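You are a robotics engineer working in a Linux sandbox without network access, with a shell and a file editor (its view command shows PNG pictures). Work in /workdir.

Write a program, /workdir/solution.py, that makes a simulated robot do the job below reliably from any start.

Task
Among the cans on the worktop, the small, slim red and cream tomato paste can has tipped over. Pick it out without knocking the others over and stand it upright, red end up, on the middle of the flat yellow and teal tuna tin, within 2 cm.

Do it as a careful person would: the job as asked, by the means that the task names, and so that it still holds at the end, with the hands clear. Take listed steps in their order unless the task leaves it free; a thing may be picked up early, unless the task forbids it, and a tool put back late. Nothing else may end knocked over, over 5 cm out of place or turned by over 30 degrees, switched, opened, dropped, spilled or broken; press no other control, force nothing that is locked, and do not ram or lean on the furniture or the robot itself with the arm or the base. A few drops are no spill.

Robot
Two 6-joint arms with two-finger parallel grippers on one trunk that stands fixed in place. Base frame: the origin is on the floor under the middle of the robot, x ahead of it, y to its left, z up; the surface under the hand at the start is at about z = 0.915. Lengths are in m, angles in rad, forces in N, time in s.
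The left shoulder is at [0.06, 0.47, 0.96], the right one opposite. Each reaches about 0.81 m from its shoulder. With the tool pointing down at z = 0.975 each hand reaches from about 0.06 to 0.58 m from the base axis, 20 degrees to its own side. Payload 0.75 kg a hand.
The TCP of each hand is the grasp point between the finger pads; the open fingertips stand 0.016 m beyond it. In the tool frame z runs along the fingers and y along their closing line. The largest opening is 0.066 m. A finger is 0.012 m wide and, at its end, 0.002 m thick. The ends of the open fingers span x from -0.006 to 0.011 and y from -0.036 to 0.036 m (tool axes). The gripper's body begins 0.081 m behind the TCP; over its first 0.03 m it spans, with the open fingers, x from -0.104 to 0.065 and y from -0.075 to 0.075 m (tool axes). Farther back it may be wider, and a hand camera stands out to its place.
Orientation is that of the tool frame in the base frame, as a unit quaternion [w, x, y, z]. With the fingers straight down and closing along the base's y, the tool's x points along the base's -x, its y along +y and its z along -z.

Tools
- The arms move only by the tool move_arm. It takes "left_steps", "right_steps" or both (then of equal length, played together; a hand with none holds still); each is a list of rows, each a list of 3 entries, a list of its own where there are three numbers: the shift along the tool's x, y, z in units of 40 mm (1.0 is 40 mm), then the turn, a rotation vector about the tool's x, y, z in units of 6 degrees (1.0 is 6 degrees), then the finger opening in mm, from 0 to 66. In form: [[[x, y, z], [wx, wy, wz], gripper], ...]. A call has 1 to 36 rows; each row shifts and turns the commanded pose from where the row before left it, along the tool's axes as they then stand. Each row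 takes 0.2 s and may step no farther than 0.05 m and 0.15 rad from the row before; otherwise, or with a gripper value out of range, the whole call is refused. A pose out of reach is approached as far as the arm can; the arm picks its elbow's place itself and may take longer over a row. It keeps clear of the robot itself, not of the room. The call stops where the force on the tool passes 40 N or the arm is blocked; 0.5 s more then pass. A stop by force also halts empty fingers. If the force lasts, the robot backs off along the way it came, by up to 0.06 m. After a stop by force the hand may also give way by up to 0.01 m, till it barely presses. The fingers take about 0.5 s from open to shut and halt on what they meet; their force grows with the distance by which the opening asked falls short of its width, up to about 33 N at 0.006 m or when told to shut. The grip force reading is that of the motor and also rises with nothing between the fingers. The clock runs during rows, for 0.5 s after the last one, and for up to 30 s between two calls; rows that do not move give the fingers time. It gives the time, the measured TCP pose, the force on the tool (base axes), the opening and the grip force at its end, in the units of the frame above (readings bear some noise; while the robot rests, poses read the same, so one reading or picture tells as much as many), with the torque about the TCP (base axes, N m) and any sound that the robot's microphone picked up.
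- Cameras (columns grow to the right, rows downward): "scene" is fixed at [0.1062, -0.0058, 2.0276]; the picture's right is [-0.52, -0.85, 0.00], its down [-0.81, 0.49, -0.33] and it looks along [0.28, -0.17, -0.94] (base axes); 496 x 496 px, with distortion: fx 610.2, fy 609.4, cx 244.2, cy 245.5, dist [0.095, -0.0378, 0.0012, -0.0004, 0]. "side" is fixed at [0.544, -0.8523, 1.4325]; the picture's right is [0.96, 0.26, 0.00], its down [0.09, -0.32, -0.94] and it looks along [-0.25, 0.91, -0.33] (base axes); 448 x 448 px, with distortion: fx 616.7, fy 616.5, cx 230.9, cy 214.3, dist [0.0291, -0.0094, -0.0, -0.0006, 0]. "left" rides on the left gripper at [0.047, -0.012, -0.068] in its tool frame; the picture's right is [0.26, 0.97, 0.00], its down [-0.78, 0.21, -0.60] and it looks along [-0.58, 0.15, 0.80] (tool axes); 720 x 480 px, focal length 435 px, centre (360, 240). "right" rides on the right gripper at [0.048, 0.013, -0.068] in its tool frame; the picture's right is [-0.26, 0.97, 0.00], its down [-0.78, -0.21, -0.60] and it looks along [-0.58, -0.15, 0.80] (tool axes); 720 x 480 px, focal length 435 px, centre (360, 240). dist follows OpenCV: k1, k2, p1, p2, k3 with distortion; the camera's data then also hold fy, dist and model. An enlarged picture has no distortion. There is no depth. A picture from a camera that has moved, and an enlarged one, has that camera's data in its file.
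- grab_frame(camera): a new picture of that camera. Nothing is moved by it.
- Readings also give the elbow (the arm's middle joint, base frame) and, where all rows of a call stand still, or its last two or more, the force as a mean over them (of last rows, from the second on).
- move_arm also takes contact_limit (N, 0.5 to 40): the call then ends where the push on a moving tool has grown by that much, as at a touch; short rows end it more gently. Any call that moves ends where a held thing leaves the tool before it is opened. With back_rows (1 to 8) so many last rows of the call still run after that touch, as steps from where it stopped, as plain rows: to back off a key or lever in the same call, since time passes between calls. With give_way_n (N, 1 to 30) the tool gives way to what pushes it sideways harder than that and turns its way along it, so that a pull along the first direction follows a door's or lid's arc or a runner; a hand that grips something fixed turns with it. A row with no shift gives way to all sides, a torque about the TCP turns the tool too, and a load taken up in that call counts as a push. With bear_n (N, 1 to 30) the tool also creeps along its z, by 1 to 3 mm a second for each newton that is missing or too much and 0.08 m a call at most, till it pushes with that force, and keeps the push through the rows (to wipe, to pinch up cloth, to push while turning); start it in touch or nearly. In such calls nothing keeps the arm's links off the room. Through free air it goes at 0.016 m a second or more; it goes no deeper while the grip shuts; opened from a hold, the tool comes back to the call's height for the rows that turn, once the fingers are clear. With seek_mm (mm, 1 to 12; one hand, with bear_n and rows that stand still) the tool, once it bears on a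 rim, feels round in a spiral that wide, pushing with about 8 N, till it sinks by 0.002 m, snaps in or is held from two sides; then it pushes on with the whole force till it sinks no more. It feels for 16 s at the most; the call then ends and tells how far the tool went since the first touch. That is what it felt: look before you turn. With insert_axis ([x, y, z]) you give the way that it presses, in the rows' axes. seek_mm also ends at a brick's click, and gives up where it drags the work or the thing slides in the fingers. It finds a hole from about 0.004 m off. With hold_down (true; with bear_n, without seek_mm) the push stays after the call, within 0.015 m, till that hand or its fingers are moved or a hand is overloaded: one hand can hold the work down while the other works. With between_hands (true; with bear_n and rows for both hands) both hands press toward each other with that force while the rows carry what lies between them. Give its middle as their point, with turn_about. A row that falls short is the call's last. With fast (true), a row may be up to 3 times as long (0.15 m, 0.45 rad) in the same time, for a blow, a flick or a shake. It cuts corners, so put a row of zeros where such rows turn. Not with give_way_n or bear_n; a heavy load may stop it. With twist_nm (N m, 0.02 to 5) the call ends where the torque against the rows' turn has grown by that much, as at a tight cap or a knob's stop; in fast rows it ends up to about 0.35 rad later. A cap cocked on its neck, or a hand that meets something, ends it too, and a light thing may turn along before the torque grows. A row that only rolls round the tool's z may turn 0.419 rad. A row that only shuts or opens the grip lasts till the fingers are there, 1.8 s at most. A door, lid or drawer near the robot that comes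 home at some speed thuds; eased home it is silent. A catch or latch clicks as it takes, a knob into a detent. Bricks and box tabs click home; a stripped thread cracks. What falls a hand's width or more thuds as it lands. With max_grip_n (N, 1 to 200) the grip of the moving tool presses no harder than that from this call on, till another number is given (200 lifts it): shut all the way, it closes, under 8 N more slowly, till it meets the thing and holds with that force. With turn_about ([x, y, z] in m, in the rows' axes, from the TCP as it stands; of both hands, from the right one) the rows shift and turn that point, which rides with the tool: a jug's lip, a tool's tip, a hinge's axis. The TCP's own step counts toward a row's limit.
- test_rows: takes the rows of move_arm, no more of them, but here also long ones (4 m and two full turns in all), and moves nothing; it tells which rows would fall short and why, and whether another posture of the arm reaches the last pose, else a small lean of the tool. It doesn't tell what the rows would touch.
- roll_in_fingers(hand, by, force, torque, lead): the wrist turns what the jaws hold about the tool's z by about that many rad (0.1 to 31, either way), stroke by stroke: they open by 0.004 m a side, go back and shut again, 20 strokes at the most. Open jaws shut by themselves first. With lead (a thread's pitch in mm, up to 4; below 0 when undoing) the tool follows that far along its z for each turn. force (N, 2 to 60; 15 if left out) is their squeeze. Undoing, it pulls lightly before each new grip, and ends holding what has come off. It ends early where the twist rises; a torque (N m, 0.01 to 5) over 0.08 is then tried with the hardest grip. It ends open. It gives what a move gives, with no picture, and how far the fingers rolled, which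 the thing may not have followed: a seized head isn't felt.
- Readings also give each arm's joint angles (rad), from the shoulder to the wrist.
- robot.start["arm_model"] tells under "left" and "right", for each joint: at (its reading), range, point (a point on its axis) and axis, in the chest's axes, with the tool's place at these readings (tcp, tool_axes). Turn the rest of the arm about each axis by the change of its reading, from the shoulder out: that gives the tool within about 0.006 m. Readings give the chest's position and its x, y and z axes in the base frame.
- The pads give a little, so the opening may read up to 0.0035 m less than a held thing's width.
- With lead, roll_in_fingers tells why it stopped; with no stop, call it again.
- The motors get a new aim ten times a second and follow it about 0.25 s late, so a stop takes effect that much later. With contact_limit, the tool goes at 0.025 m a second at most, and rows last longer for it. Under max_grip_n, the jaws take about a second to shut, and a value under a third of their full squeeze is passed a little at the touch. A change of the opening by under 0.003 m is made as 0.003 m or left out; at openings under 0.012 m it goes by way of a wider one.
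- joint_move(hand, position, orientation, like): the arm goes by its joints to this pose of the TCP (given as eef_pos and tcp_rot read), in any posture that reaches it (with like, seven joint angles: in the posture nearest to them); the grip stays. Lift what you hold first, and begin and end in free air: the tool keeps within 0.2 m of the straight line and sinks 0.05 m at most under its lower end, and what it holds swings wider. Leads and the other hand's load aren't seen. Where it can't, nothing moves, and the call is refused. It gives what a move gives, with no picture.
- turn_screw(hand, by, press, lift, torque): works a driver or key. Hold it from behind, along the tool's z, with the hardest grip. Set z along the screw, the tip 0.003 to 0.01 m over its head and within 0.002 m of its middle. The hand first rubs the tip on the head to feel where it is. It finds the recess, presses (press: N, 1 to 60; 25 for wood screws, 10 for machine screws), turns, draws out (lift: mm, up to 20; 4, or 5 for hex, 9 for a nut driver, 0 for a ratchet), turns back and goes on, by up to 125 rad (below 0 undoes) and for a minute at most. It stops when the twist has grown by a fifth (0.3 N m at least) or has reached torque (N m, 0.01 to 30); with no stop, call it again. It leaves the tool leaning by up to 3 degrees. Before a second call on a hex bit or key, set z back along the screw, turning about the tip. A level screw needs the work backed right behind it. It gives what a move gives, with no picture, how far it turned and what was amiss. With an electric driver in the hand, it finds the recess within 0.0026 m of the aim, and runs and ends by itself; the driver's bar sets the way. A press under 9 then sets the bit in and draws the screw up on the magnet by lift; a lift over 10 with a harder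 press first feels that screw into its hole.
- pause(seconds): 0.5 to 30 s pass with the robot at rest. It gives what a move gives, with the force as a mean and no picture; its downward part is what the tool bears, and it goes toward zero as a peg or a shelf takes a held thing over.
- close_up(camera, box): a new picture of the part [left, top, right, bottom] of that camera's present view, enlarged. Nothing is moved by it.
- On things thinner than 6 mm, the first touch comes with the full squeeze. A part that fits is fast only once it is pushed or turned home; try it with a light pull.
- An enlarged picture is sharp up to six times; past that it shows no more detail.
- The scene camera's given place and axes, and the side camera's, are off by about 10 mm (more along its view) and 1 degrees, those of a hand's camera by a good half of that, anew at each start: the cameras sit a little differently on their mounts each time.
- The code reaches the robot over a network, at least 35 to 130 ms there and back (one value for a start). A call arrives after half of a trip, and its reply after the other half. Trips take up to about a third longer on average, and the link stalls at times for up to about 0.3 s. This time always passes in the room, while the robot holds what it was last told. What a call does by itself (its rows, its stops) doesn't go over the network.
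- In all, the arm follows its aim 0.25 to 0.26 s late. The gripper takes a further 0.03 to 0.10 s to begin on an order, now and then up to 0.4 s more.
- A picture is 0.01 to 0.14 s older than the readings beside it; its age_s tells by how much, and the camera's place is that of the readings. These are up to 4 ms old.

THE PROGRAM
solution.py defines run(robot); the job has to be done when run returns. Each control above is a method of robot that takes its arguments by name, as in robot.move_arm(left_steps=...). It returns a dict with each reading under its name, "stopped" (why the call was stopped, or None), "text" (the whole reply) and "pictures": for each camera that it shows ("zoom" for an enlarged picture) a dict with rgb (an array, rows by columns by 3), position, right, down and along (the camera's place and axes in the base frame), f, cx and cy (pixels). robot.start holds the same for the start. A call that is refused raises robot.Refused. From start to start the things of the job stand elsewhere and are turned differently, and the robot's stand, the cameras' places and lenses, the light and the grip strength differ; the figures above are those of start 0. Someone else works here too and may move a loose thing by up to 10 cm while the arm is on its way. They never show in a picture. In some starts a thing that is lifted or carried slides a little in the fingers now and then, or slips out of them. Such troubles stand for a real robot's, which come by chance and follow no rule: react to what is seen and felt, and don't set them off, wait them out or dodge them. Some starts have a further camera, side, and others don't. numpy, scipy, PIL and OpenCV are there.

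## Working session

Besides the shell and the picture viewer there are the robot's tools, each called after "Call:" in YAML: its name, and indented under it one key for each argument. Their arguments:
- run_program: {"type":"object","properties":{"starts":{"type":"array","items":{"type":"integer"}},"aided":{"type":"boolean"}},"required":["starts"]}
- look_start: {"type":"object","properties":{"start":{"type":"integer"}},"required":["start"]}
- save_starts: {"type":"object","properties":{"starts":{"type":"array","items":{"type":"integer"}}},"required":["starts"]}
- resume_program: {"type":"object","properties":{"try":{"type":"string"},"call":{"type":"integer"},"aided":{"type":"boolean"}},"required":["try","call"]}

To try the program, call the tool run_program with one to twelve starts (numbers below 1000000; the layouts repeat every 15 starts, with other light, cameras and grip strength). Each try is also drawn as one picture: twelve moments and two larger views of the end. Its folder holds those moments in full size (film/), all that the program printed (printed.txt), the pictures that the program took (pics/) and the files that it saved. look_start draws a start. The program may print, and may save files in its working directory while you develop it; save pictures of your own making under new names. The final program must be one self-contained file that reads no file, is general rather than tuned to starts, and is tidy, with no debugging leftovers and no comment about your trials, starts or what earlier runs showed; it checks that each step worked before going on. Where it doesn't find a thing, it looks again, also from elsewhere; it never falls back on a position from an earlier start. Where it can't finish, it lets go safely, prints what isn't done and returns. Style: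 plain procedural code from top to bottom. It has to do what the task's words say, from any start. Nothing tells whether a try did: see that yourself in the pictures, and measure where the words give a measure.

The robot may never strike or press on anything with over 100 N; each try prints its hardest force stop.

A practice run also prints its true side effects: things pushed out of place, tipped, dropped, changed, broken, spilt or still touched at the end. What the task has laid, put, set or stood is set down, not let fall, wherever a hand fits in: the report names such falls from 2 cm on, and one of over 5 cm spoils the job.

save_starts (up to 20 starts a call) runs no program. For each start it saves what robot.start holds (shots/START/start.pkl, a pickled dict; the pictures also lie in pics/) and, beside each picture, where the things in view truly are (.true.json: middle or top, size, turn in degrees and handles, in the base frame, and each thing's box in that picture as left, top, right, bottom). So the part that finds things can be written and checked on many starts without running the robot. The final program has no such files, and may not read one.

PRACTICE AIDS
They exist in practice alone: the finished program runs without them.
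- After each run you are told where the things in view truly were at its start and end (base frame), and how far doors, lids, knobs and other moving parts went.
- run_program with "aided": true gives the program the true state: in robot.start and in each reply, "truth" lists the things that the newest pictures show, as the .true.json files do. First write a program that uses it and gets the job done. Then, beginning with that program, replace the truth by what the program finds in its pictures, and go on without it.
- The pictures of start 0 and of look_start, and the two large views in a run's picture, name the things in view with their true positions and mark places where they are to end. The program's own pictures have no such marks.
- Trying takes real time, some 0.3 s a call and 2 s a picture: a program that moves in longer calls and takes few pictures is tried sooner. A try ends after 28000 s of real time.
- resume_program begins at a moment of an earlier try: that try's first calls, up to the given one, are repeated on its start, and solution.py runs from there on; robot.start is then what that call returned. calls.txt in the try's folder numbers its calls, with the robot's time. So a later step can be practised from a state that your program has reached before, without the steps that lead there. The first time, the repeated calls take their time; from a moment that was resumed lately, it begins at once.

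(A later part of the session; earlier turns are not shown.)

```bash
cd /workdir && ls && cat build.sh && wc -l src/*.py && cat src/00_head.py src/10_move.py src/20_see.py
```

```text
build.sh
dev
pics
runs
shots
solution.py
src
start0
#!/bin/bash
# build.sh [dev files...]: solution.py = src/*.py + dev files
cd /workdir; cat src/*.py "$@" > solution.py; python3 -c "import ast;ast.parse(open('solution.py').read())" && wc -l solution.py
  136 src/00_head.py
   71 src/10_move.py
  208 src/20_see.py
  205 src/25_survey.py
  211 src/30_plan.py
  149 src/40_job.py
  980 total
"""Stand the tipped-over tomato paste can, red end up, on the middle of the tuna tin.

The program repeats one cycle: survey the worktop, plan one pick-and-place that brings the can
nearer to its goal, and carry it out under the eye of the hand camera. As a rule the can is
first stood up on a free spot of the worktop and then lifted onto the tin.
"""
import itertools
from functools import partial

import cv2
import numpy as np
from scipy import ndimage
from scipy.spatial.transform import Rotation

# ---------------------------------------------------------------- things (m)

TABLE = 0.915
CAN_R, CAN_H = 0.027, 0.085
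TIN_R, TIN_H = 0.043, 0.040
RED_BAND = (-0.002, 0.039)      # along the can's axis, from its middle
LABEL_LINE = -0.05              # where a label's two colours meet, as a share of half the height
LID_BEADS = (0.73, 0.50)        # rings pressed into the lids, as shares of the radius
TALL = 0.125                    # height taken for everything else on the worktop
UP = np.array([0.0, 0.0, 1.0])
WORK_CENTRE = np.array([0.42, 0.0, TABLE])
MAP_LOW, MAP_HIGH, MAP_CELL = np.array([0.10, -0.50]), np.array([0.80, 0.50]), 0.002

# ---------------------------------------------------------------- robot

HANDS = ("left", "right")
SHOULDER = {"left": np.array([0.06, 0.47, 0.96]), "right": np.array([0.06, -0.47, 0.96])}
MIRROR = {"left": -1.0, "right": 1.0}
UPPER_ARM, UPPER_ARM_BEND = np.hypot(0.06, 0.3), np.arctan2(0.06, 0.3)
FOREARM, WRIST_TO_TCP = 0.3, 0.2
TOOL_AT_ZERO = np.array([[0.0, 0, 1], [0, 1, 0], [-1, 0, 0]])
# Joint ranges for planning: inside the real ones, and away from a straight elbow or wrist.
JOINT_LOW = np.array([-2.9, -1.7, 0.50, -2.6, 0.40, -2.9])
JOINT_HIGH = np.array([2.9, 1.15, 3.0, 2.6, 2.1, 2.9])
JOINT_SPARE = 0.14              # corrections on the way may go this much beyond them
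# A joint trails its command by about this much (rad) in the direction in which it moves.
JOINT_LAG = np.array([0.003, 0.015, 0.007, 0.004, 0.003, 0.003])
OPEN, SHUT = 66, 0
HOVER = 0.02                    # from this height the can is lowered by feel
ATTEMPTS = 12                   # pick-and-places at most
# Balls (x, y, z, radius in the tool frame) that cover the open gripper.
GRIPPER_BALLS = np.array(
    [[x, side * y, z, r] for side in (1, -1) for x, y, z, r in (
        (0.0, 0.034, 0.010, 0.007), (0.0, 0.037, -0.012, 0.013), (0.0, 0.040, -0.035, 0.020),
        (0.016, 0.044, -0.062, 0.018), (-0.016, 0.044, -0.062, 0.018),
        (0.016, 0.058, -0.098, 0.022), (-0.016, 0.058, -0.098, 0.022),
        (0.016, 0.020, -0.100, 0.024), (-0.016, 0.020, -0.100, 0.024),
        (0.048, 0.012, -0.080, 0.018), (-0.098, 0.008, -0.120, 0.022), (-0.072, 0.008, -0.142, 0.024))]
    + [[0.0, 0.0, -0.145, 0.040], [0.0, 0.0, -0.200, 0.040]])
FOREARM_RADIUS = 0.035
# The outline of an open finger as the hand camera sees it (tool frame): outer edge, tip, inner edge.
FINGER_EDGES = np.array([[(0.0159, 0.0500, -0.0200), (0.0083, 0.0351, 0.0161)],
                         [(0.0083, 0.0329, 0.0161), (-0.0014, 0.0329, 0.0161)],
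                         [(-0.0014, 0.0329, 0.0161), (-0.0139, 0.0362, -0.0200)]])
MOUNT_PLAY = np.array([0.005] * 3 + [0.007] * 3)    # how far a hand camera may sit off its place (m, rad)


class Retry(Exception):
    """A step did not work out; the job goes on from a new survey."""


# ---------------------------------------------------------------- geometry and kinematics

def unit(v):
    return v / np.linalg.norm(v, axis=-1, keepdims=True)


def level(angle):
    """The horizontal unit vector at this angle from the base's x."""
    return np.array([np.cos(angle), np.sin(angle), 0.0])


def turn(axis, angles):
    """Rotation matrices about coordinate axis 0, 1 or 2."""
    return Rotation.from_rotvec(np.outer(angles, np.eye(3)[axis])).as_matrix()


def ring(centre, axis, radius, count):
    """Points of a circle, and their outward directions."""
    u = unit(np.cross(axis, np.eye(3)[np.argmin(np.abs(axis))]))
    angles = np.arange(count) * 2 * np.pi / count
    out = np.outer(np.cos(angles), u) + np.outer(np.sin(angles), np.cross(axis, u))
    return centre + radius * out, out


def forward(hand, joints):
    """TCP places, tool axes and elbow places for rows of six joint angles."""
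    q, sign = np.atleast_2d(joints), MIRROR[hand]
    base = turn(2, sign * q[:, 0])
    elbow = SHOULDER[hand] + (base @ turn(1, q[:, 1] + UPPER_ARM_BEND))[:, :, 2] * UPPER_ARM
    fore = base @ turn(1, q[:, 1] + q[:, 2] - np.pi / 2)
    axes = fore @ turn(0, sign * q[:, 3]) @ turn(1, q[:, 4]) @ turn(0, sign * q[:, 5]) @ TOOL_AT_ZERO
    return elbow + fore[:, :, 0] * FOREARM + axes[:, :, 2] * WRIST_TO_TCP, axes, elbow


def inverse(hand, places, axes):
    """Rows of joint angles for TCP poses; a pose beyond reach gives a nearly straight elbow."""
    places, axes, sign = np.atleast_2d(places), np.reshape(axes, (-1, 3, 3)), MIRROR[hand]
    wrist = places - axes[:, :, 2] * WRIST_TO_TCP - SHOULDER[hand]
    span = np.clip(np.linalg.norm(wrist, axis=1), 0.05, UPPER_ARM + FOREARM - 0.002)
    yaw = np.arctan2(wrist[:, 1], wrist[:, 0])
    lean = (np.arctan2(np.hypot(wrist[:, 0], wrist[:, 1]), wrist[:, 2])
            - np.arccos((UPPER_ARM ** 2 + span ** 2 - FOREARM ** 2) / (2 * UPPER_ARM * span)))
    bend = np.pi - np.arccos((UPPER_ARM ** 2 + FOREARM ** 2 - span ** 2) / (2 * UPPER_ARM * FOREARM))
    m = (turn(2, yaw) @ turn(1, lean + bend - np.pi / 2)).transpose(0, 2, 1) @ axes @ TOOL_AT_ZERO.T
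    return np.stack([sign * yaw, lean - UPPER_ARM_BEND, bend + UPPER_ARM_BEND,
                     sign * np.arctan2(m[:, 1, 0], -m[:, 2, 0]), np.arccos(np.clip(m[:, 0, 0], -1, 1)),
                     sign * np.arctan2(m[:, 0, 1], m[:, 0, 2])], axis=1)


def in_range(joints, spare=0.0):
    return bool(np.all(joints > JOINT_LOW - spare) and np.all(joints < JOINT_HIGH + spare))


def swing(start, end, step=0.04):
    """A path on which all joints turn evenly."""
    return np.linspace(start, end, int(np.abs(end - start).max() / step) + 2)


def line(hand, start, end, step=0.01):
    """A path on which the TCP runs straight while the wrist turns the way its joints allow."""
    ends = forward(hand, [start, end])[0]
    count = int(max(np.linalg.norm(ends[1] - ends[0]) / step, np.abs(end - start).max() / (8 * step))) + 2
    axes = forward(hand, np.linspace(start, end, count))[1]
    return inverse(hand, np.linspace(ends[0], ends[1], count), axes)


def line_through(hand, postures, step=0.01):
    parts = [line(hand, a, b, step)[1:] for a, b in zip(postures, postures[1:])]
    return np.vstack([postures[0]] + parts)


# ---------------------------------------------------------------- moving

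def take_readings(state, reply):
    for hand in HANDS:
        arm = state[hand]
        w, x, y, z = reply[hand + "_tcp_rot"]
        arm["place"] = np.array(reply[hand + "_eef_pos"])
        arm["axes"] = Rotation.from_quat([x, y, z, w]).as_matrix()
        arm["joints"] = inverse(hand, arm["place"], arm["axes"])[0]
        arm["width"] = reply[hand + "_grip_width"]


def send_rows(robot, state, hand, rows):
    for first in range(0, len(rows), 36):
        reply = robot.move_arm(**{hand + "_steps": rows[first:first + 36]})
        take_readings(state, reply)
        if reply["stopped"]:
            state[hand]["sense"] = np.zeros(6)
            raise Retry(f"the {hand} arm was stopped: {reply['stopped']}")


def follow(robot, state, hand, path, step=0.015):
    """Run along a joint path that begins at the present posture, leading each joint by its lag."""
    arm = state[hand]
    aims, turned_at = [path[0] + JOINT_LAG * arm["sense"]], path[0].copy()
    for joints in path[1:]:
        moving = np.abs(joints - turned_at) > 0.002
        arm["sense"] = np.where(moving, np.sign(joints - turned_at), arm["sense"])
        turned_at = np.where(moving, joints, turned_at)
        aims.append(joints + JOINT_LAG * arm["sense"])
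    places, axes, _ = forward(hand, aims)
    turns = Rotation.from_matrix(axes[:-1].transpose(0, 2, 1) @ axes[1:]).magnitude()
    effort = np.maximum(np.linalg.norm(np.diff(places, axis=0), axis=1) / step, turns / min(0.12, 7 * step))
    done = np.concatenate([[0.0], np.cumsum(effort + 1e-6)])
    marks = np.linspace(0.0, done[-1], int(done[-1]) + 2)
    places, axes, _ = forward(hand, np.stack([np.interp(marks, done, a) for a in np.transpose(aims)], axis=1))
    shifts = np.einsum("nij,ni->nj", axes[:-1], np.diff(places, axis=0)) / 0.04
    turns = Rotation.from_matrix(axes[:-1].transpose(0, 2, 1) @ axes[1:]).as_rotvec(degrees=True) / 6
    rows = [[shift.tolist(), spin.tolist(), arm["grip"]] for shift, spin in zip(shifts, turns)]
    send_rows(robot, state, hand, rows)


def posture(hand, place, *choices):
    """Joint angles for a TCP place, with the first choice of tool axes that the arm can take there."""
    for axes in choices:
        joints = inverse(hand, place, axes)[0]
        if in_range(joints, JOINT_SPARE):
            return joints
    raise Retry(f"a pose is out of the {hand} arm's reach")


def go_to(robot, state, hand, goal, within=0.002):
    """Move straight to a posture, and correct till the readings agree with it."""
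    arm, place = state[hand], forward(hand, goal)[0][0]
    for _ in range(3):
        follow(robot, state, hand, line(hand, arm["joints"], goal, 0.004), 0.012)
        if np.linalg.norm(arm["place"] - place) < within:
            return
    if np.linalg.norm(arm["place"] - place) > within + 0.005:
        raise Retry(f"the {hand} arm does not get to its aim")


def set_grip(robot, state, hand, opening):
    state[hand]["grip"] = opening
    send_rows(robot, state, hand, [[[0, 0, 0], [0, 0, 0], opening]] * 3)


def holding(arm):
    return arm["grip"] == SHUT and abs(arm["width"] - 2 * CAN_R) < 0.009


# ---------------------------------------------------------------- seeing: pictures and fits

def camera_axes(picture):
    return np.array([picture["right"], picture["down"], picture["along"]])


def to_pixels(picture, seen):
    """Pixels of points that are given in the camera's own frame."""
    return seen[..., :2] / np.maximum(seen[..., 2:], 0.005) * picture["f"] + [picture["cx"] - 0.5, picture["cy"] - 0.5]


def project(picture, points):
    return to_pixels(picture, (points - picture["position"]) @ camera_axes(picture).T)


def at_height(picture, points, height):
    """Points moved along their lines of sight to this height."""
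    sight = points - picture["position"]
    return picture["position"] + sight * (height - picture["position"][2]) / sight[..., 2:]


def sample(image, pixels):
    """An image's values at pixels; zero outside it."""
    rows = np.clip(pixels, -9, 9999).astype(np.float32).reshape(len(pixels), -1, 2)
    values = cv2.remap(image, rows, None, cv2.INTER_LINEAR, borderValue=0)
    return values.reshape(pixels.shape[:-1] + image.shape[2:])


def blurred(image, sigma):
    return cv2.GaussianBlur(image.astype(np.float32), (0, 0), sigma)


def red_map(picture):
    """1 where the picture has the red of the can's label, 0 elsewhere."""
    r, g, b = cv2.split(blurred(picture["rgb"], 0.7))
    redness = (r - np.maximum(g, b) - np.abs(g - b - 0.07 * r)) / (r + 8)
    return np.clip((redness - 0.28) / 0.22, 0, 1)


def edge_map(picture, sigma, hidden=None):
    """Per pixel: the edges' doubled direction, scaled by their clearness, and whether it is in view."""
    image = blurred(np.log(picture["rgb"] + 25.0), 0.8)
    dx, dy = (cv2.Sobel(image, cv2.CV_32F, *order, scale=1 / 8) for order in ((1, 0), (0, 1)))
    xx, yy, xy = (blurred(np.mean(a * b, axis=2), sigma) for a, b in ((dx, dx), (dy, dy), (dx, dy)))
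    strength = xx + yy
    in_view = np.ones_like(xx) if hidden is None else 1 - hidden.astype(np.float32)
    scale = in_view / (strength + blurred(strength, 2 * sigma + 1) + 0.012 ** 2)
    return np.dstack([(xx - yy) * scale, 2 * xy * scale, in_view])


def skin(picture, centres, axes, radii, heights, shares):
    """Pixels of points on cylinders. Shares from -1 to 1 go round the side in view, 1 to 3 round the back."""
    frame = camera_axes(picture).T
    centres, axes = (centres - picture["position"]) @ frame, np.broadcast_to(axes, centres.shape) @ frame
    front = np.sum(centres * axes, axis=1, keepdims=True) * axes - centres + 1e-9
    half = np.arccos(np.minimum(radii / np.linalg.norm(front, axis=1, keepdims=True), 1))
    angles = np.where(shares <= 1, shares * half, half + (shares - 1) * (np.pi - half))
    parts = np.stack(np.broadcast_arrays(radii * np.cos(angles), radii * np.sin(angles), heights), axis=-1)
    return to_pixels(picture, centres[:, None] + parts @ np.stack([unit(front), np.cross(axes, unit(front)), axes], 1))


def outline_score(picture, edges, centres, axes, radius, length, count=24):
    """How well edges back the rims, sides, label line and lid beads of a tin can at these poses."""
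    run = np.linspace(-1, 1, count)
    curves = [(1, 1, run), (1, -1, run), (1, LABEL_LINE, run), (1, run, -1), (1, run, 1)]
    on_lid = [(1, 1, run + 2)] + [(bead, 1, 2 * run + 1) for bead in LID_BEADS]
    radii, heights, shares = np.array([np.broadcast_arrays(*curve) for curve in curves + on_lid]).transpose(1, 0, 2)
    rise = np.sum((picture["position"] - centres) * axes, axis=1)[:, None, None] / (length / 2)
    lid = np.arange(len(radii))[:, None] >= len(curves)
    heights = np.where(lid, np.sign(rise), heights).reshape(len(centres), -1)
    pixels = skin(picture, centres, axes, radius * radii.ravel(), heights * length / 2, shares.ravel())
    pixels = pixels.reshape(len(centres), -1, count, 2)
    dx, dy = np.moveaxis(np.gradient(pixels, axis=2), -1, 0)
    span = np.hypot(dx, dy) + 1e-6
    a, b, in_view = np.moveaxis(sample(edges, pixels), -1, 0)
    weight = span * np.where(lid, np.abs(rise) > 1, 1)
    backed = np.sum(weight * (a * (dy ** 2 - dx ** 2) - b * 2 * dx * dy) / span ** 2, axis=(1, 2))
    return 2 * backed / np.sum(weight * (0.85 * in_view + 0.15), axis=(1, 2))


def band_score(picture, red, centres, axes):
    """How well red fills the can's red band at these poses, and ends at its border."""
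    (low, high), gap = RED_BAND, 0.002
    across, along = np.sin(np.linspace(-1.4, 1.4, 11)), np.linspace(low + gap, high - gap, 6)
    across = np.arcsin(across * 0.95) / (np.pi / 2)
    inside = [(CAN_R, height, across) for height in along]
    outside = [(CAN_R, height, across) for height in (low - 3 * gap, high + gap)]
    outside += [(CAN_R + gap, np.linspace(low, high, 11), side) for side in (-1, 1)]
    points = np.array([np.broadcast_arrays(*row) for row in inside + outside]).transpose(1, 0, 2).reshape(3, -1)
    values = sample(red, skin(picture, centres, axes, *points)).reshape(len(centres), -1, 11, 2)
    means = [np.mean(part[..., 0], axis=(1, 2)) / (0.85 * np.mean(part[..., 1], axis=(1, 2)) + 0.15)
             for part in (values[:, :len(inside)], values[:, len(inside):])]
    return means[0] - means[1]


def band_gaps(picture, sights, centres, axes):
    """How far lines of sight pass outside (above zero) or inside the border of the can's red band."""
    origin = picture["position"] - centres
    rise, slope = np.sum(origin * axes, axis=1, keepdims=True), axes @ sights.T
    front, flat = origin - rise * axes, 1.001 - slope ** 2
    nearest = -(front @ sights.T) / flat
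    miss = np.sqrt(np.maximum(np.sum(front ** 2, axis=1, keepdims=True) - nearest ** 2 * flat, 0))
    height = rise + slope * (nearest - np.sqrt(np.maximum(CAN_R ** 2 - miss ** 2, 0) / flat))
    return np.maximum(miss - CAN_R, np.maximum(RED_BAND[0] - height, height - RED_BAND[1]) * np.sqrt(flat))


def red_border(picture, guess, reach):
    """Lines of sight to the borders of the red patches that lie within reach of a guessed red band."""
    width = int(0.0012 * picture["f"] / np.linalg.norm(guess["centre"] - picture["position"]) / 2) * 2 + 1
    red = cv2.morphologyEx((red_map(picture) > 0.5).astype(np.uint8), cv2.MORPH_OPEN, np.ones((max(width, 3),) * 2))
    borders = cv2.findContours(red, cv2.RETR_EXTERNAL, cv2.CHAIN_APPROX_NONE)[0]
    pixels = np.vstack([np.zeros((0, 2))] + [border[:, 0] for border in borders if len(border) > 12 * width])
    pixels = pixels[np.all((pixels > 2) & (pixels < np.array(red.shape[::-1]) - 3), axis=1)]
    seen = (pixels + 0.5 - [picture["cx"], picture["cy"]]) / picture["f"]
    sights = unit(np.column_stack([seen, np.ones(len(seen))]) @ camera_axes(picture))
    sights = sights[band_gaps(picture, sights, guess["centre"][None], guess["axis"][None])[0] < reach]
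    return sights[::len(sights) // 300 + 1]


def border_score(picture, sights, slack, centres, axes):
    """The share of the red border that lies on the band's border, less what sticks out of the band."""
    gaps = band_gaps(picture, sights, centres, axes) / slack
    return np.sum(1 / (1 + gaps ** 2) - np.clip(gaps / 3 - 0.3, 0, 1), axis=1) / max(len(sights), 1)


def tin_scorer(picture, sigma, hidden=None):
    edges = edge_map(picture, sigma, hidden)
    return lambda centres, axes: outline_score(picture, edges, centres, axes, TIN_R, TIN_H)


def can_scorer(picture, sigma, hidden=None):
    edges = edge_map(picture, sigma, hidden)
    red = np.dstack([blurred(red_map(picture), sigma) * edges[..., 2], edges[..., 2]])
    return lambda centres, axes: (outline_score(picture, edges, centres, axes, CAN_R, CAN_H)
                                  + band_score(picture, red, centres, axes))


def near_can_scorer(picture, sigma, sights, distance):
    edges, slack = edge_map(picture, sigma), max(sigma * distance / picture["f"], 0.0005)
    return lambda centres, axes: (0.3 * outline_score(picture, edges, centres, axes, CAN_R, CAN_H)
                                  + border_score(picture, sights, slack, centres, axes))


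def climb(scores, size, rounds=8, count=300):
    """The best point for a series of ever finer scores, sought round zero by the cross-entropy method."""
    random = np.random.default_rng(0)
    best, mean, spread = np.zeros(size), np.zeros(size), np.eye(size)
    for score in scores:
        for _ in range(rounds):
            tries = np.vstack([best, random.multivariate_normal(mean, spread, count)])
            values = score(tries) - 0.004 * np.sum(tries ** 2, axis=1)
            elite = tries[np.argsort(-values)[:count // 10]]
            best, steps = elite[0], elite - mean
            mean, spread = elite.mean(axis=0), 0.3 * spread + 0.7 * steps.T @ steps / len(steps)
    return best, score(best[None])[0]


def fit_pose(picture, scorer, guess, aside, depth, tilt, **options):
    """A cylinder's best pose near a guess; the numbers say how far off that may be (m, m, rad)."""
    sight = guess["centre"] - picture["position"]
    frame = np.vstack([ring(0, unit(sight), aside, 4)[0][:2], unit(sight) * depth])
    tips = ring(0, guess["axis"], tilt, 4)[0][:2]

    def poses(tries):
        return guess["centre"] + tries[:, :3] @ frame, unit(guess["axis"] + tries[:, 3:] @ tips)

    coarse = max(0.3 * aside * picture["f"] / np.linalg.norm(sight), 2.0)
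    scores = [scorer(picture, sigma, **options) for sigma in np.geomspace(coarse, 1.2, 4)]
    best, score = climb([lambda tries, score=score: score(*poses(tries)) for score in scores], 5)
    centres, axes = poses(best[None])
    return dict(centre=centres[0], axis=axes[0], score=score)


def fit_can_near(picture, guess, aside):
    """The can's pose in a hand camera's picture: first by its whole look, then by the border of its red."""
    rough = fit_pose(picture, can_scorer, guess, aside, aside, 0.06)
    fine = fit_pose(picture, near_can_scorer, dict(rough, axis=guess["axis"]), 0.006, 0.015, 0.08,
                    sights=red_border(picture, rough, 0.015),
                    distance=np.linalg.norm(rough["centre"] - picture["position"]))
    return dict(fine, look=can_scorer(picture, 2.0)(fine["centre"][None], fine["axis"][None])[0])


def remounted(picture, mount):
    """A hand camera's picture with the camera where it really sits: shifted and turned in its own frame."""
    axes = camera_axes(picture)
    right, down, along = Rotation.from_rotvec(mount[3:]).as_matrix().T @ axes
    return dict(picture, position=picture["position"] + mount[:3] @ axes, right=right, down=down, along=along)


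def find_mount(picture, arm):
    """How a hand camera sits on its mount, from where it sees the dark, open fingers."""
    lines = np.array([np.linspace(a, b, 16)[1:-1] for a, b in FINGER_EDGES])
    lines = np.vstack([lines, lines[:, ::-1] * [1, -1, 1]]) @ arm["axes"].T + arm["place"]
    seen = (lines - picture["position"]) @ camera_axes(picture).T
    light = np.clip(np.mean(picture["rgb"], axis=2) / np.percentile(picture["rgb"], 80), 0.2, 0.6) / 0.4 - 0.5

    def score(tries, image, gap):
        mounts = (tries * MOUNT_PLAY)[:, None, None]
        shifted = seen - mounts[..., :3]
        pixels = to_pixels(picture, shifted - np.cross(mounts[..., 3:], shifted))
        outward = gap * unit(pixels[:, :, -1:] - pixels[:, :, :1])[..., ::-1] * [-1, 1]
        outer, inner = sample(image, pixels + outward), sample(image, pixels - outward)
        return np.mean((outer[..., 0] - inner[..., 0]) * outer[..., 1] * inner[..., 1], axis=(1, 2))

    images = {sigma: np.dstack([blurred(light, sigma), np.ones(light.shape, np.float32)]) for sigma in (24, 10, 4, 1.5)}
    return climb([partial(score, image=image, gap=sigma) for sigma, image in images.items()], 6)[0] * MOUNT_PLAY
```

```bash
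cd /workdir && cat src/25_survey.py src/30_plan.py
```

```text
# ---------------------------------------------------------------- seeing: the worktop

def map_points(height):
    x, y = np.meshgrid(*(np.arange(low, high, MAP_CELL) for low, high in zip(MAP_LOW, MAP_HIGH)), indexing="ij")
    return np.stack([x, y, np.full_like(x, height)], axis=-1)


def disc(radius):
    return cv2.getStructuringElement(cv2.MORPH_ELLIPSE, (2 * int(round(radius)) + 1,) * 2)


def zoom(robot, camera, whole, centre, reach):
    """A close-up of what lies within reach of a point; 'whole' is a full picture from the same place."""
    size = np.array(whole["rgb"].shape[1::-1])
    half = np.clip(whole["f"] * reach / ((centre - whole["position"]) @ whole["along"]), 20, size.min() / 2)
    middle = np.clip(project(whole, centre), half, size - half)
    box = [int(value) for value in (*(middle - half), *(middle + half))]
    return robot.close_up(camera=camera, box=box)["pictures"]["zoom"]


def from_above(robot, centre=WORK_CENTRE, reach=0.42):
    return zoom(robot, "scene", robot.start["pictures"]["scene"], centre, reach)


def worktop_masks(picture):
    """The pixels of the worktop as a whole, and of all that is not bare worktop; shade and glare count as bare."""
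    per_cm = 0.01 * picture["f"] / np.linalg.norm(WORK_CENTRE - picture["position"])
    rgb = cv2.GaussianBlur(picture["rgb"], (0, 0), 0.9)
    middle = ring(WORK_CENTRE, UP, np.random.default_rng(0).uniform(0, 0.2, (900, 1)), 900)[0]
    colours = sample(rgb, project(picture, middle))
    tone = np.median(colours[np.argsort(colours[:, 0])[400:800]], axis=0)
    around = np.maximum(cv2.medianBlur(rgb, 2 * int(6 * per_cm) + 1), tone)
    glare = np.all(rgb >= around, axis=2)
    image = np.log((np.where(glare[..., None], around, rgb) + 10.0) / (tone + 10.0))
    light = image.mean(axis=2)
    tint = np.linalg.norm(image - light[..., None], axis=2)
    rough = np.abs(blurred(image, 0.6) - blurred(image, 2.0)).max(axis=2)
    plain = (tint < 0.08 - 0.08 * np.minimum(light, 0)) & (light > -1.15) & (rough < 0.03)
    labels, count = ndimage.label(cv2.morphologyEx(plain.astype(np.uint8), cv2.MORPH_OPEN, disc(0.5 * per_cm)))
    lit_area = np.bincount(labels[light > -0.3], minlength=count + 1)[1:] / per_cm ** 2
    top = cv2.convexHull(cv2.findNonZero((labels == 1 + np.argmax(lit_area)).astype(np.uint8)))
    things = cv2.morphologyEx(np.isin(labels, 1 + np.flatnonzero(lit_area > 30), invert=True).astype(np.uint8),
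                              cv2.MORPH_OPEN, disc(0.6 * per_cm))
    things |= cv2.dilate(things, disc(1.2 * per_cm)) & (rgb[..., 2] > around[..., 2] + 30)
    return cv2.fillConvexPoly(np.zeros_like(things), top, 1), things


def distance_to(cells):
    """Distance from the marked cells of a map; below zero inside them."""
    return (ndimage.distance_transform_edt(~cells) - ndimage.distance_transform_edt(cells)) * MAP_CELL


def covered(mask, picture, height):
    """The map's cells that, raised to this height, fall on a picture's mask."""
    return sample(mask.astype(np.float32), project(picture, map_points(height))) > 0.5


def worktop_maps(picture, top, things, can, tin):
    """Maps of the distance to the worktop's edge, to anything on it and to anything tall but can and tin."""
    cells, worktop = map_points(TABLE)[..., :2], covered(top, picture, TABLE)
    offset = cells - can["centre"][:2]
    from_can = np.linalg.norm(offset, axis=-1) - CAN_R
    if not standing(can):
        along = unit(can["axis"][:2])
        from_can = np.maximum(np.abs(offset @ along) - CAN_H / 2, np.abs(offset @ (along[::-1] * [1, -1])) - CAN_R)
    others = (np.maximum.accumulate(worktop, axis=0) & (from_can > 0.008)
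              & (np.linalg.norm(cells - tin[:2], axis=-1) > TIN_R + 0.008))
    layers = np.array([covered(things, picture, TABLE + height) for height in np.linspace(0.005, 0.09, 9)])
    maps = dict(to_edge=distance_to(~worktop))
    for name, marked, least in (("to_things", layers[0], 0.008), ("to_tall", layers.mean(axis=0) > 0.8, 0.017)):
        solid = cv2.morphologyEx((marked & others).astype(np.uint8), cv2.MORPH_OPEN, disc(least / MAP_CELL))
        maps[name] = distance_to(solid > 0)
    return maps


def likely_poses(score, spots, axes, count):
    """The best poses on a grid of spots and axes, no two alike."""
    poses = []
    if len(spots):
        parts = np.array_split(spots, len(spots) // 2000 + 1)
        scores = np.array([np.concatenate([score(part, axis[None]) for part in parts]) for axis in axes])
        best, which = scores.max(axis=0), scores.argmax(axis=0)
        while len(poses) < count and best.max() > 0:
            at = np.argmax(best)
            poses.append(dict(centre=spots[at], axis=axes[which[at]], score=best[at]))
            best[np.linalg.norm(spots - spots[at], axis=1) < 0.03] = 0
    return poses


def likely_cans(picture, worktop):
    score = can_scorer(picture, 1.2)
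    near_red = distance_to(covered(red_map(picture), picture, TABLE + CAN_R)) < 0.02
    upright = map_points(TABLE + CAN_H / 2)[::2, ::2][worktop[::2, ::2]]
    lying = map_points(TABLE + CAN_R)[::2, ::2][(worktop & near_red)[::2, ::2]]
    poses = (likely_poses(score, upright, [UP], 7)
             + likely_poses(score, lying, [level(angle) for angle in np.radians(np.arange(0, 360, 15))], 2))
    return sorted(poses, key=lambda pose: -pose["score"])


def likely_tins(picture, worktop, can):
    spots = map_points(TABLE + TIN_H / 2)[::2, ::2][worktop[::2, ::2]]
    return likely_poses(tin_scorer(picture, 1.2, hidden_by(picture, can, 0.002)), spots, [UP], 6)


def hidden_by(picture, can, margin):
    """The pixels that the can covers, and those within a margin of it."""
    rims = [ring(can["centre"] + end * (CAN_H / 2 + margin) * can["axis"], can["axis"], CAN_R + margin, 24)[0]
            for end in (-1, 1)]
    corners = cv2.convexHull(project(picture, np.vstack(rims)).astype(np.int32))
    return cv2.fillConvexPoly(np.zeros(picture["rgb"].shape[:2], np.uint8), corners, 1)


def fit_can(picture, guess):
    """The can's pose in a close-up; one that stands is red end up unless it clearly looks otherwise."""
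    can = fit_pose(picture, can_scorer, guess, 0.005, 0.025, 0.05)
    flipped = fit_pose(picture, can_scorer, dict(can, axis=-guess["axis"]), 0.003, 0.015, 0.05)
    return flipped if flipped["score"] > can["score"] + 0.1 else can


def fit_tin(picture, guess, can):
    """The tin's pose in a close-up; a lid of another width would have to be at another height."""
    tin = fit_pose(picture, tin_scorer, guess, 0.004, 0.02, 0.015, hidden=hidden_by(picture, can, 0.002))
    return dict(tin, score=tin["score"] - 10 * max(abs(tin["centre"][2] - guess["centre"][2]) - 0.035, 0))


def confirm(robot, camera, whole, guesses, expected, fit, least, sure):
    """The guess that stands up best to a close look, if any does; one at the expected place is tried first."""
    best = dict(score=least)
    for guess in sorted(guesses, key=lambda guess: np.linalg.norm(guess["centre"] - expected) > 0.04):
        picture = zoom(robot, camera, whole, guess["centre"], 0.09)
        best = max(best, fit(picture, guess), key=lambda pose: pose["score"])
        if best["score"] > sure:
            break
    return best if "centre" in best else None


def find_can_and_tin(robot, state, camera, whole, picture, worktop):
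    """The can's pose and the middle of the tin's lid as one camera shows them, or None."""
    can = confirm(robot, camera, whole, likely_cans(picture, worktop), state["can_expected"], fit_can, 0.85, 1.15)
    tin = can and confirm(robot, camera, whole, likely_tins(picture, worktop, can), state["tin_expected"],
                          partial(fit_tin, can=can), 0.55, 0.70)
    if not tin:
        return None
    lid = at_height(picture, tin["centre"] + tin["axis"] * TIN_H / 2, TABLE + TIN_H)
    axis = UP * np.sign(can["axis"][2]) if standing(can) else unit(can["axis"] * [1, 1, abs(can["axis"][2]) > 0.25])
    rise = CAN_H / 2 * abs(axis[2]) + CAN_R * np.hypot(*axis[:2])
    on_tin = np.linalg.norm(at_height(picture, can["centre"], lid[2] + rise)[:2] - lid[:2]) < TIN_R
    centre = at_height(picture, can["centre"], (lid[2] if on_tin else TABLE) + rise)
    return dict(centre=centre, axis=axis, on_tin=on_tin), lid


def look_from_hand(robot, state, hand, worktop):
    """Search with a hand camera, from high above the things."""
    place = state[hand]["place"] * [1, 0.6, 1] + 0.06 * UP
    sight = unit(WORK_CENTRE - place)
    side = unit(np.cross(UP, sight))
    axes = np.column_stack([np.cross(side, sight), side, sight]) @ turn(1, [0.5])[0]
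    follow(robot, state, hand, swing(state[hand]["joints"], posture(hand, place, axes)), 0.03)
    picture = robot.grab_frame(camera=hand)["pictures"][hand]
    found = find_can_and_tin(robot, state, hand, picture, picture, worktop)
    follow(robot, state, hand, swing(state[hand]["joints"], state[hand]["home"]), 0.03)
    return found


def survey(robot, state):
    """Where can, tin and everything else are now. What one camera doesn't find, the others look for."""
    for camera in [name for name in ("scene", "scene", "side", *HANDS) if name in robot.start["pictures"]]:
        overview = from_above(robot)
        top, things = worktop_masks(overview)
        worktop = distance_to(covered(top, overview, TABLE)) < 0.02
        if camera in HANDS:
            found = look_from_hand(robot, state, camera, worktop)
        else:
            whole = robot.start["pictures"][camera]
            picture = overview if camera == "scene" else zoom(robot, camera, whole, WORK_CENTRE, 0.35)
            found = find_can_and_tin(robot, state, camera, whole, picture, worktop)
        if found:
            can, tin = found
            state.update(can_expected=can["centre"], tin_expected=tin)
            return dict(worktop_maps(overview, top, things, can, tin), can=can, tin=tin)
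    raise Retry("the can and the tin are not both to be seen")


def check_nothing_moved(robot, world):
    """Bare worktop where the tin or a tall thing stood means that someone has moved it."""
    overview, cells = from_above(robot), map_points(TABLE)[..., :2]
    taken = (world["to_tall"] < -0.008) | (np.linalg.norm(cells - world["tin"][:2], axis=-1) < TIN_R - 0.008)
    taken &= np.linalg.norm(cells - WORK_CENTRE[:2], axis=-1) < 0.33
    if np.sum(taken & ~covered(worktop_masks(overview)[1], overview, TABLE + TIN_H)) * MAP_CELL ** 2 > 0.0006:
        raise Retry("something on the worktop has been moved")


def check_tin_below(robot, world, can):
    """The hand hides much of the tin, so look for one that shows beside the place where it was."""
    picture, centre = from_above(robot, world["tin"], 0.17), world["tin"] - UP * TIN_H / 2
    light = blurred(picture["rgb"].mean(axis=2), 1.5)
    arm = cv2.dilate((light < 0.45 * np.percentile(light, 85)).astype(np.uint8), disc(5))
    score = tin_scorer(picture, 1.5, arm | hidden_by(picture, can, 0.01))
    spots = map_points(centre[2])
    away = np.linalg.norm(spots - centre, axis=-1)
    beside = likely_poses(score, spots[(away > 0.012) & (away < 0.11) & (world["to_tall"] > 0.03)], [UP], 1)
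    if beside and beside[0]["score"] > max(0.45, score(centre[None], UP[None])[0]):
        raise Retry("the tin has been moved")


# ---------------------------------------------------------------- planning

def lookup(grid, points):
    """Values of a worktop map below these points."""
    cells = np.round((points[..., :2] - MAP_LOW) / MAP_CELL).astype(int)
    return grid[np.clip(cells[..., 0], 0, grid.shape[0] - 1), np.clip(cells[..., 1], 0, grid.shape[1] - 1)]


def gaps(world, points):
    """Distances of points from the worktop, from the tin and from the tall things."""
    height = points[..., 2] - TABLE
    beside_tin = np.linalg.norm(points[..., :2] - world["tin"][:2], axis=-1) - TIN_R
    found = [height]
    for beside, above in ((beside_tin, height - TIN_H), (lookup(world["to_tall"], points), height - TALL)):
        outside = np.hypot(np.maximum(beside, 0), np.maximum(above, 0))
        found.append(outside + np.minimum(np.maximum(beside, above), 0))
    return np.stack(found, axis=-1)


def arm_balls(hand, path):
    """Centres (per posture) and radii of the balls that cover gripper and forearm."""
    places, axes, elbows = forward(hand, path)
    gripper = places[:, None] + GRIPPER_BALLS[:, :3] @ axes.transpose(0, 2, 1)
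    share = np.linspace(0, 1, 7)[:-1, None]
    forearm = elbows[:, None] * (1 - share) + gripper[:, -1:] * share
    return np.concatenate([gripper, forearm], axis=1), np.append(GRIPPER_BALLS[:, 3], [FOREARM_RADIUS] * 6)


def arm_clear(world, hand, path, margin):
    """Whether the arm can run along a path and keep this far from everything."""
    path = np.atleast_2d(path)
    if not in_range(path) or np.any(np.abs(np.diff(path, axis=0)) > 0.3):
        return False
    centres, radii = arm_balls(hand, path)
    room = gaps(world, centres) - radii[:, None]
    room[:, np.abs(radii) < 0.015, :2] += 0.6 * margin    # fingertips have to come near what the can rests on
    return bool(np.all(room > [0.6 * margin, 0.7 * margin, margin]))


def load_clear(world, hand, path, held, margin):
    """Whether the held can keeps its distance; it may be near things only where it rests."""
    places, axes, _ = forward(hand, path)
    rims = np.vstack([ring(held["centre"] + along * CAN_H * held["axis"], held["axis"], CAN_R, 12)[0]
                      for along in (-0.5, 0.0, 0.5)])
    room = gaps(world, places[:, None] + rims @ axes.transpose(0, 2, 1)).min(axis=1)
    needed = np.full_like(room, margin)
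    for end in (0, -1):
        travel = np.linalg.norm(places - places[end], axis=1)[:, None]
        needed = np.minimum(needed, room[end] - 0.004 + 0.25 * travel)
    return bool(np.all(room >= needed))


def grasp_pose(can, grasp):
    """The TCP pose for a grasp: the fingers come along 'toward', leaning toward one end of the can."""
    end = grasp["end"] * can["axis"]
    toward = unit(grasp["toward"] - (grasp["toward"] @ end) * end)
    cos, sin = np.cos(grasp["lean"]), np.sin(grasp["lean"])
    x, z = -cos * end - sin * toward, cos * toward - sin * end
    return can["centre"] + 0.008 * end + 0.003 * toward, np.column_stack([x, np.cross(z, x), z])


def standing(can):
    return abs(can["axis"][2]) > 0.8


def headings(hand, centre):
    """Level directions from which a hand may come to a place, the handiest first."""
    outward = np.arctan2(*(centre - SHOULDER[hand])[1::-1])
    return [level(outward + MIRROR[hand] * np.radians(a)) for a in (-35, -50, -20, 35, 0, 20, 50, -70, 70)]


def grasps(can, to_stand):
    """Ways to take the can, the handiest first."""
    hands = sorted(HANDS, key=lambda hand: np.linalg.norm(can["centre"] - SHOULDER[hand]))
    if standing(can):
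        end = np.sign(can["axis"][2])
        ways = [(hand, toward, end, lean) for lean in ((45, 55, 35) if to_stand else (30, 20))
                for hand in hands for toward in headings(hand, can["centre"])]
    else:
        leans = [(1, lean) for lean in (32, 38, 26, 21)]
        if not to_stand:
            leans = [(end, lean) for lean in (0, 15, 30, -15, -30) for end in (1, -1)]
        ways = [(hand, Rotation.from_rotvec(can["axis"] * roll, degrees=True).apply(-UP), end, lean)
                for roll in (0, 10, -10) for end, lean in leans for hand in hands]
    return [dict(hand=hand, toward=toward, end=end, lean=np.radians(lean)) for hand, toward, end, lean in ways]


def way_in(world, can, grasp, margin):
    """How a hand gets to a grasp or away from it: the step back and the posture for a first look."""
    hand = grasp["hand"]
    place, axes = grasp_pose(can, grasp)
    at_can = inverse(hand, place, axes)[0]
    if not arm_clear(world, hand, at_can, margin):
        return None
    for slant in (20, 10, 0):
        back = 0.06 * (np.sin(np.radians(slant)) * axes[:, 0] - np.cos(np.radians(slant)) * axes[:, 2])
        near = inverse(hand, place + back, axes)[0]
        if not arm_clear(world, hand, line(hand, near, at_can), margin):
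            continue
        for pitch, distance in itertools.product((15, 25, 5, -15, -30), (0.15, 0.19)):
            tipped = axes @ turn(1, [-np.radians(pitch)])[0]
            if standing(can):
                tipped = axes @ turn(1, [np.radians(pitch)])[0]
            far = inverse(hand, place + tipped @ np.array([0.30, 0, -0.95]) * distance, tipped)[0]
            if (arm_clear(world, hand, far, margin + 0.02)
                    and arm_clear(world, hand, line(hand, far, near), margin)):
                return dict(at_can=at_can, back=back, near=near, far=far)
    return None


def way_across(world, hand, start, end, held, margin, rises):
    """The lowest way found on which the can is carried between two postures, as a list of postures."""
    places, axes, _ = forward(hand, [start, end])
    inward = unit((SHOULDER[hand] - places[0]) * [1, 1, 0])
    backward = -axes[0][:, 2] * [1, 1, 0]
    onward = (places[1] - places[0]) * [1, 1, 0]
    asides = [0.04 * backward, 0.03 * inward, 0 * UP, 0.1 * backward, 0.06 * inward, 0.3 * onward]
    for rise in rises:
        height = places[:, 2].max() + rise
        for aside in asides:
            tops = np.array([places[0] + aside, places[1]])
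            tops[:, 2] = height
            postures = [start, *inverse(hand, tops, axes), end]
            if in_range(np.array(postures)):
                path = line_through(hand, postures)
                if arm_clear(world, hand, path, margin) and load_clear(world, hand, path, held, margin):
                    return postures
    return None


def plan_move(world, can, goal, margin, rises, known):
    """A whole pick-and-place from one pose of the can to another, or None."""
    key = (*can["centre"], standing(goal), margin)
    if key not in known:
        found = ((grasp, way_in(world, can, grasp, margin)) for grasp in grasps(can, standing(goal)))
        known[key] = [(grasp, way) for grasp, way in found if way]
    for grasp, entry in known[key]:
        hand = grasp["hand"]
        place, axes = grasp_pose(can, grasp)
        held = dict(centre=(can["centre"] - place) @ axes, axis=can["axis"] @ axes)
        towards = headings(hand, goal["centre"]) if standing(goal) else [-UP]
        if standing(can) and standing(goal):
            towards = sorted([grasp["toward"]] + towards, key=lambda toward: -toward @ grasp["toward"])[:3]
        for toward in towards:
            release = dict(grasp, toward=toward)
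            leave = way_in(world, goal, release, margin)
            across = leave and way_across(world, hand, entry["at_can"], leave["at_can"], held, margin, rises)
            if across:
                return dict(hand=hand, can=can, goal=goal, grasp=grasp, release=release,
                            entry=entry, across=across, leave=leave, held=held)
    return None


def free_spots(world, room):
    """Places on the bare worktop, well away from its edge, the nearest to can and tin first."""
    spots = np.array([[x, y, TABLE] for x in np.arange(0.25, 0.55, 0.025) for y in np.arange(-0.35, 0.35, 0.025)])
    to_tin = np.linalg.norm(spots[:, :2] - world["tin"][:2], axis=1)
    to_can = np.linalg.norm(spots[:, :2] - world["can"]["centre"][:2], axis=1)
    to_edge, to_things = lookup(world["to_edge"], spots), lookup(world["to_things"], spots)
    cost = to_can + 1.3 * to_tin - 1.5 * np.minimum(to_edge, 0.12) - np.minimum(to_things, 0.11)
    good = (to_edge > room + 0.035) & (to_things > room + 0.025) & (to_tin > TIN_R + room + 0.045)
    return spots[good][np.argsort(cost[good])][:40]


def choose_move(world):
    """The pick-and-place that brings the job forward most: carried low, with the widest berth to be had."""
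    can, known = world["can"], {}
    on_tin = dict(centre=world["tin"] + UP * CAN_H / 2, axis=UP, on_tin=True)
    low, high = (0.028, 0.045, 0.065), (0.028, 0.045, 0.065, 0.10, 0.16)
    cares = ((0.025, low), (0.018, low), (0.012, low), (0.018, high), (0.012, high), (0.007, high))
    for margin, rises in cares if can["axis"][2] > 0.8 else ():
        move = plan_move(world, can, on_tin, margin, rises, known)
        if move:
            return move
    for margin, rises in cares if can["axis"][2] > -0.8 else ():
        for spot in free_spots(world, CAN_R + margin):
            stood = dict(centre=spot + UP * CAN_H / 2, axis=UP, on_tin=False)
            move = plan_move(world, can, stood, margin, rises, known)
            if move and plan_move(world, stood, on_tin, margin, rises, known):
                return move
    for margin, rises in cares:
        for spot, angle in itertools.product(free_spots(world, CAN_H / 2 + margin), (180, 135, 225)):
            laid = dict(centre=spot + UP * CAN_R, axis=level(np.radians(angle)), on_tin=False)
            move = plan_move(world, can, laid, margin, rises, known)
            if move:
                return move
    raise Retry("there is no safe way to move the can")


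def way_through_air(world, hand, start, end, can_places):
    """A path for the empty hand over all things, the can included: the lowest with room, else the roomiest."""
    cells = map_points(TABLE)[..., :2]
    to_cans = [np.linalg.norm(cells - place[:2], axis=-1) - CAN_H / 2 for place in can_places]
    world = dict(world, to_tall=np.min([world["to_tall"], *to_cans], axis=0))
    places, axes, _ = forward(hand, [start, end])
    inward, ways = unit((SHOULDER[hand] - places) * [1, 1, 0]), []
    for height, aside in itertools.product((TABLE, 1.08, 1.13, 1.19), (0.0, 0.04, -0.04)):
        rises = np.maximum(height - places[:, 2:], 0)
        tops = inverse(hand, places + rises * UP + aside * inward * (rises > 0), axes)
        path = np.vstack([line(hand, start, tops[0]), swing(*tops), line(hand, tops[1], end)])
        centres, radii = arm_balls(hand, path)
        room = (gaps(world, centres) - radii[:, None]).min(axis=2)
        lack = np.max(np.minimum(np.minimum(room[0], room[-1]) - 0.003, 0.045) - room)
        if not in_range(path, JOINT_SPARE + 0.05) or np.abs(np.diff(path, axis=0)).max() > 0.3:
            lack += 0.03
        if lack <= 0:
            return path
        ways.append((lack, path))
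    return min(ways, key=lambda way: way[0])[1]
```

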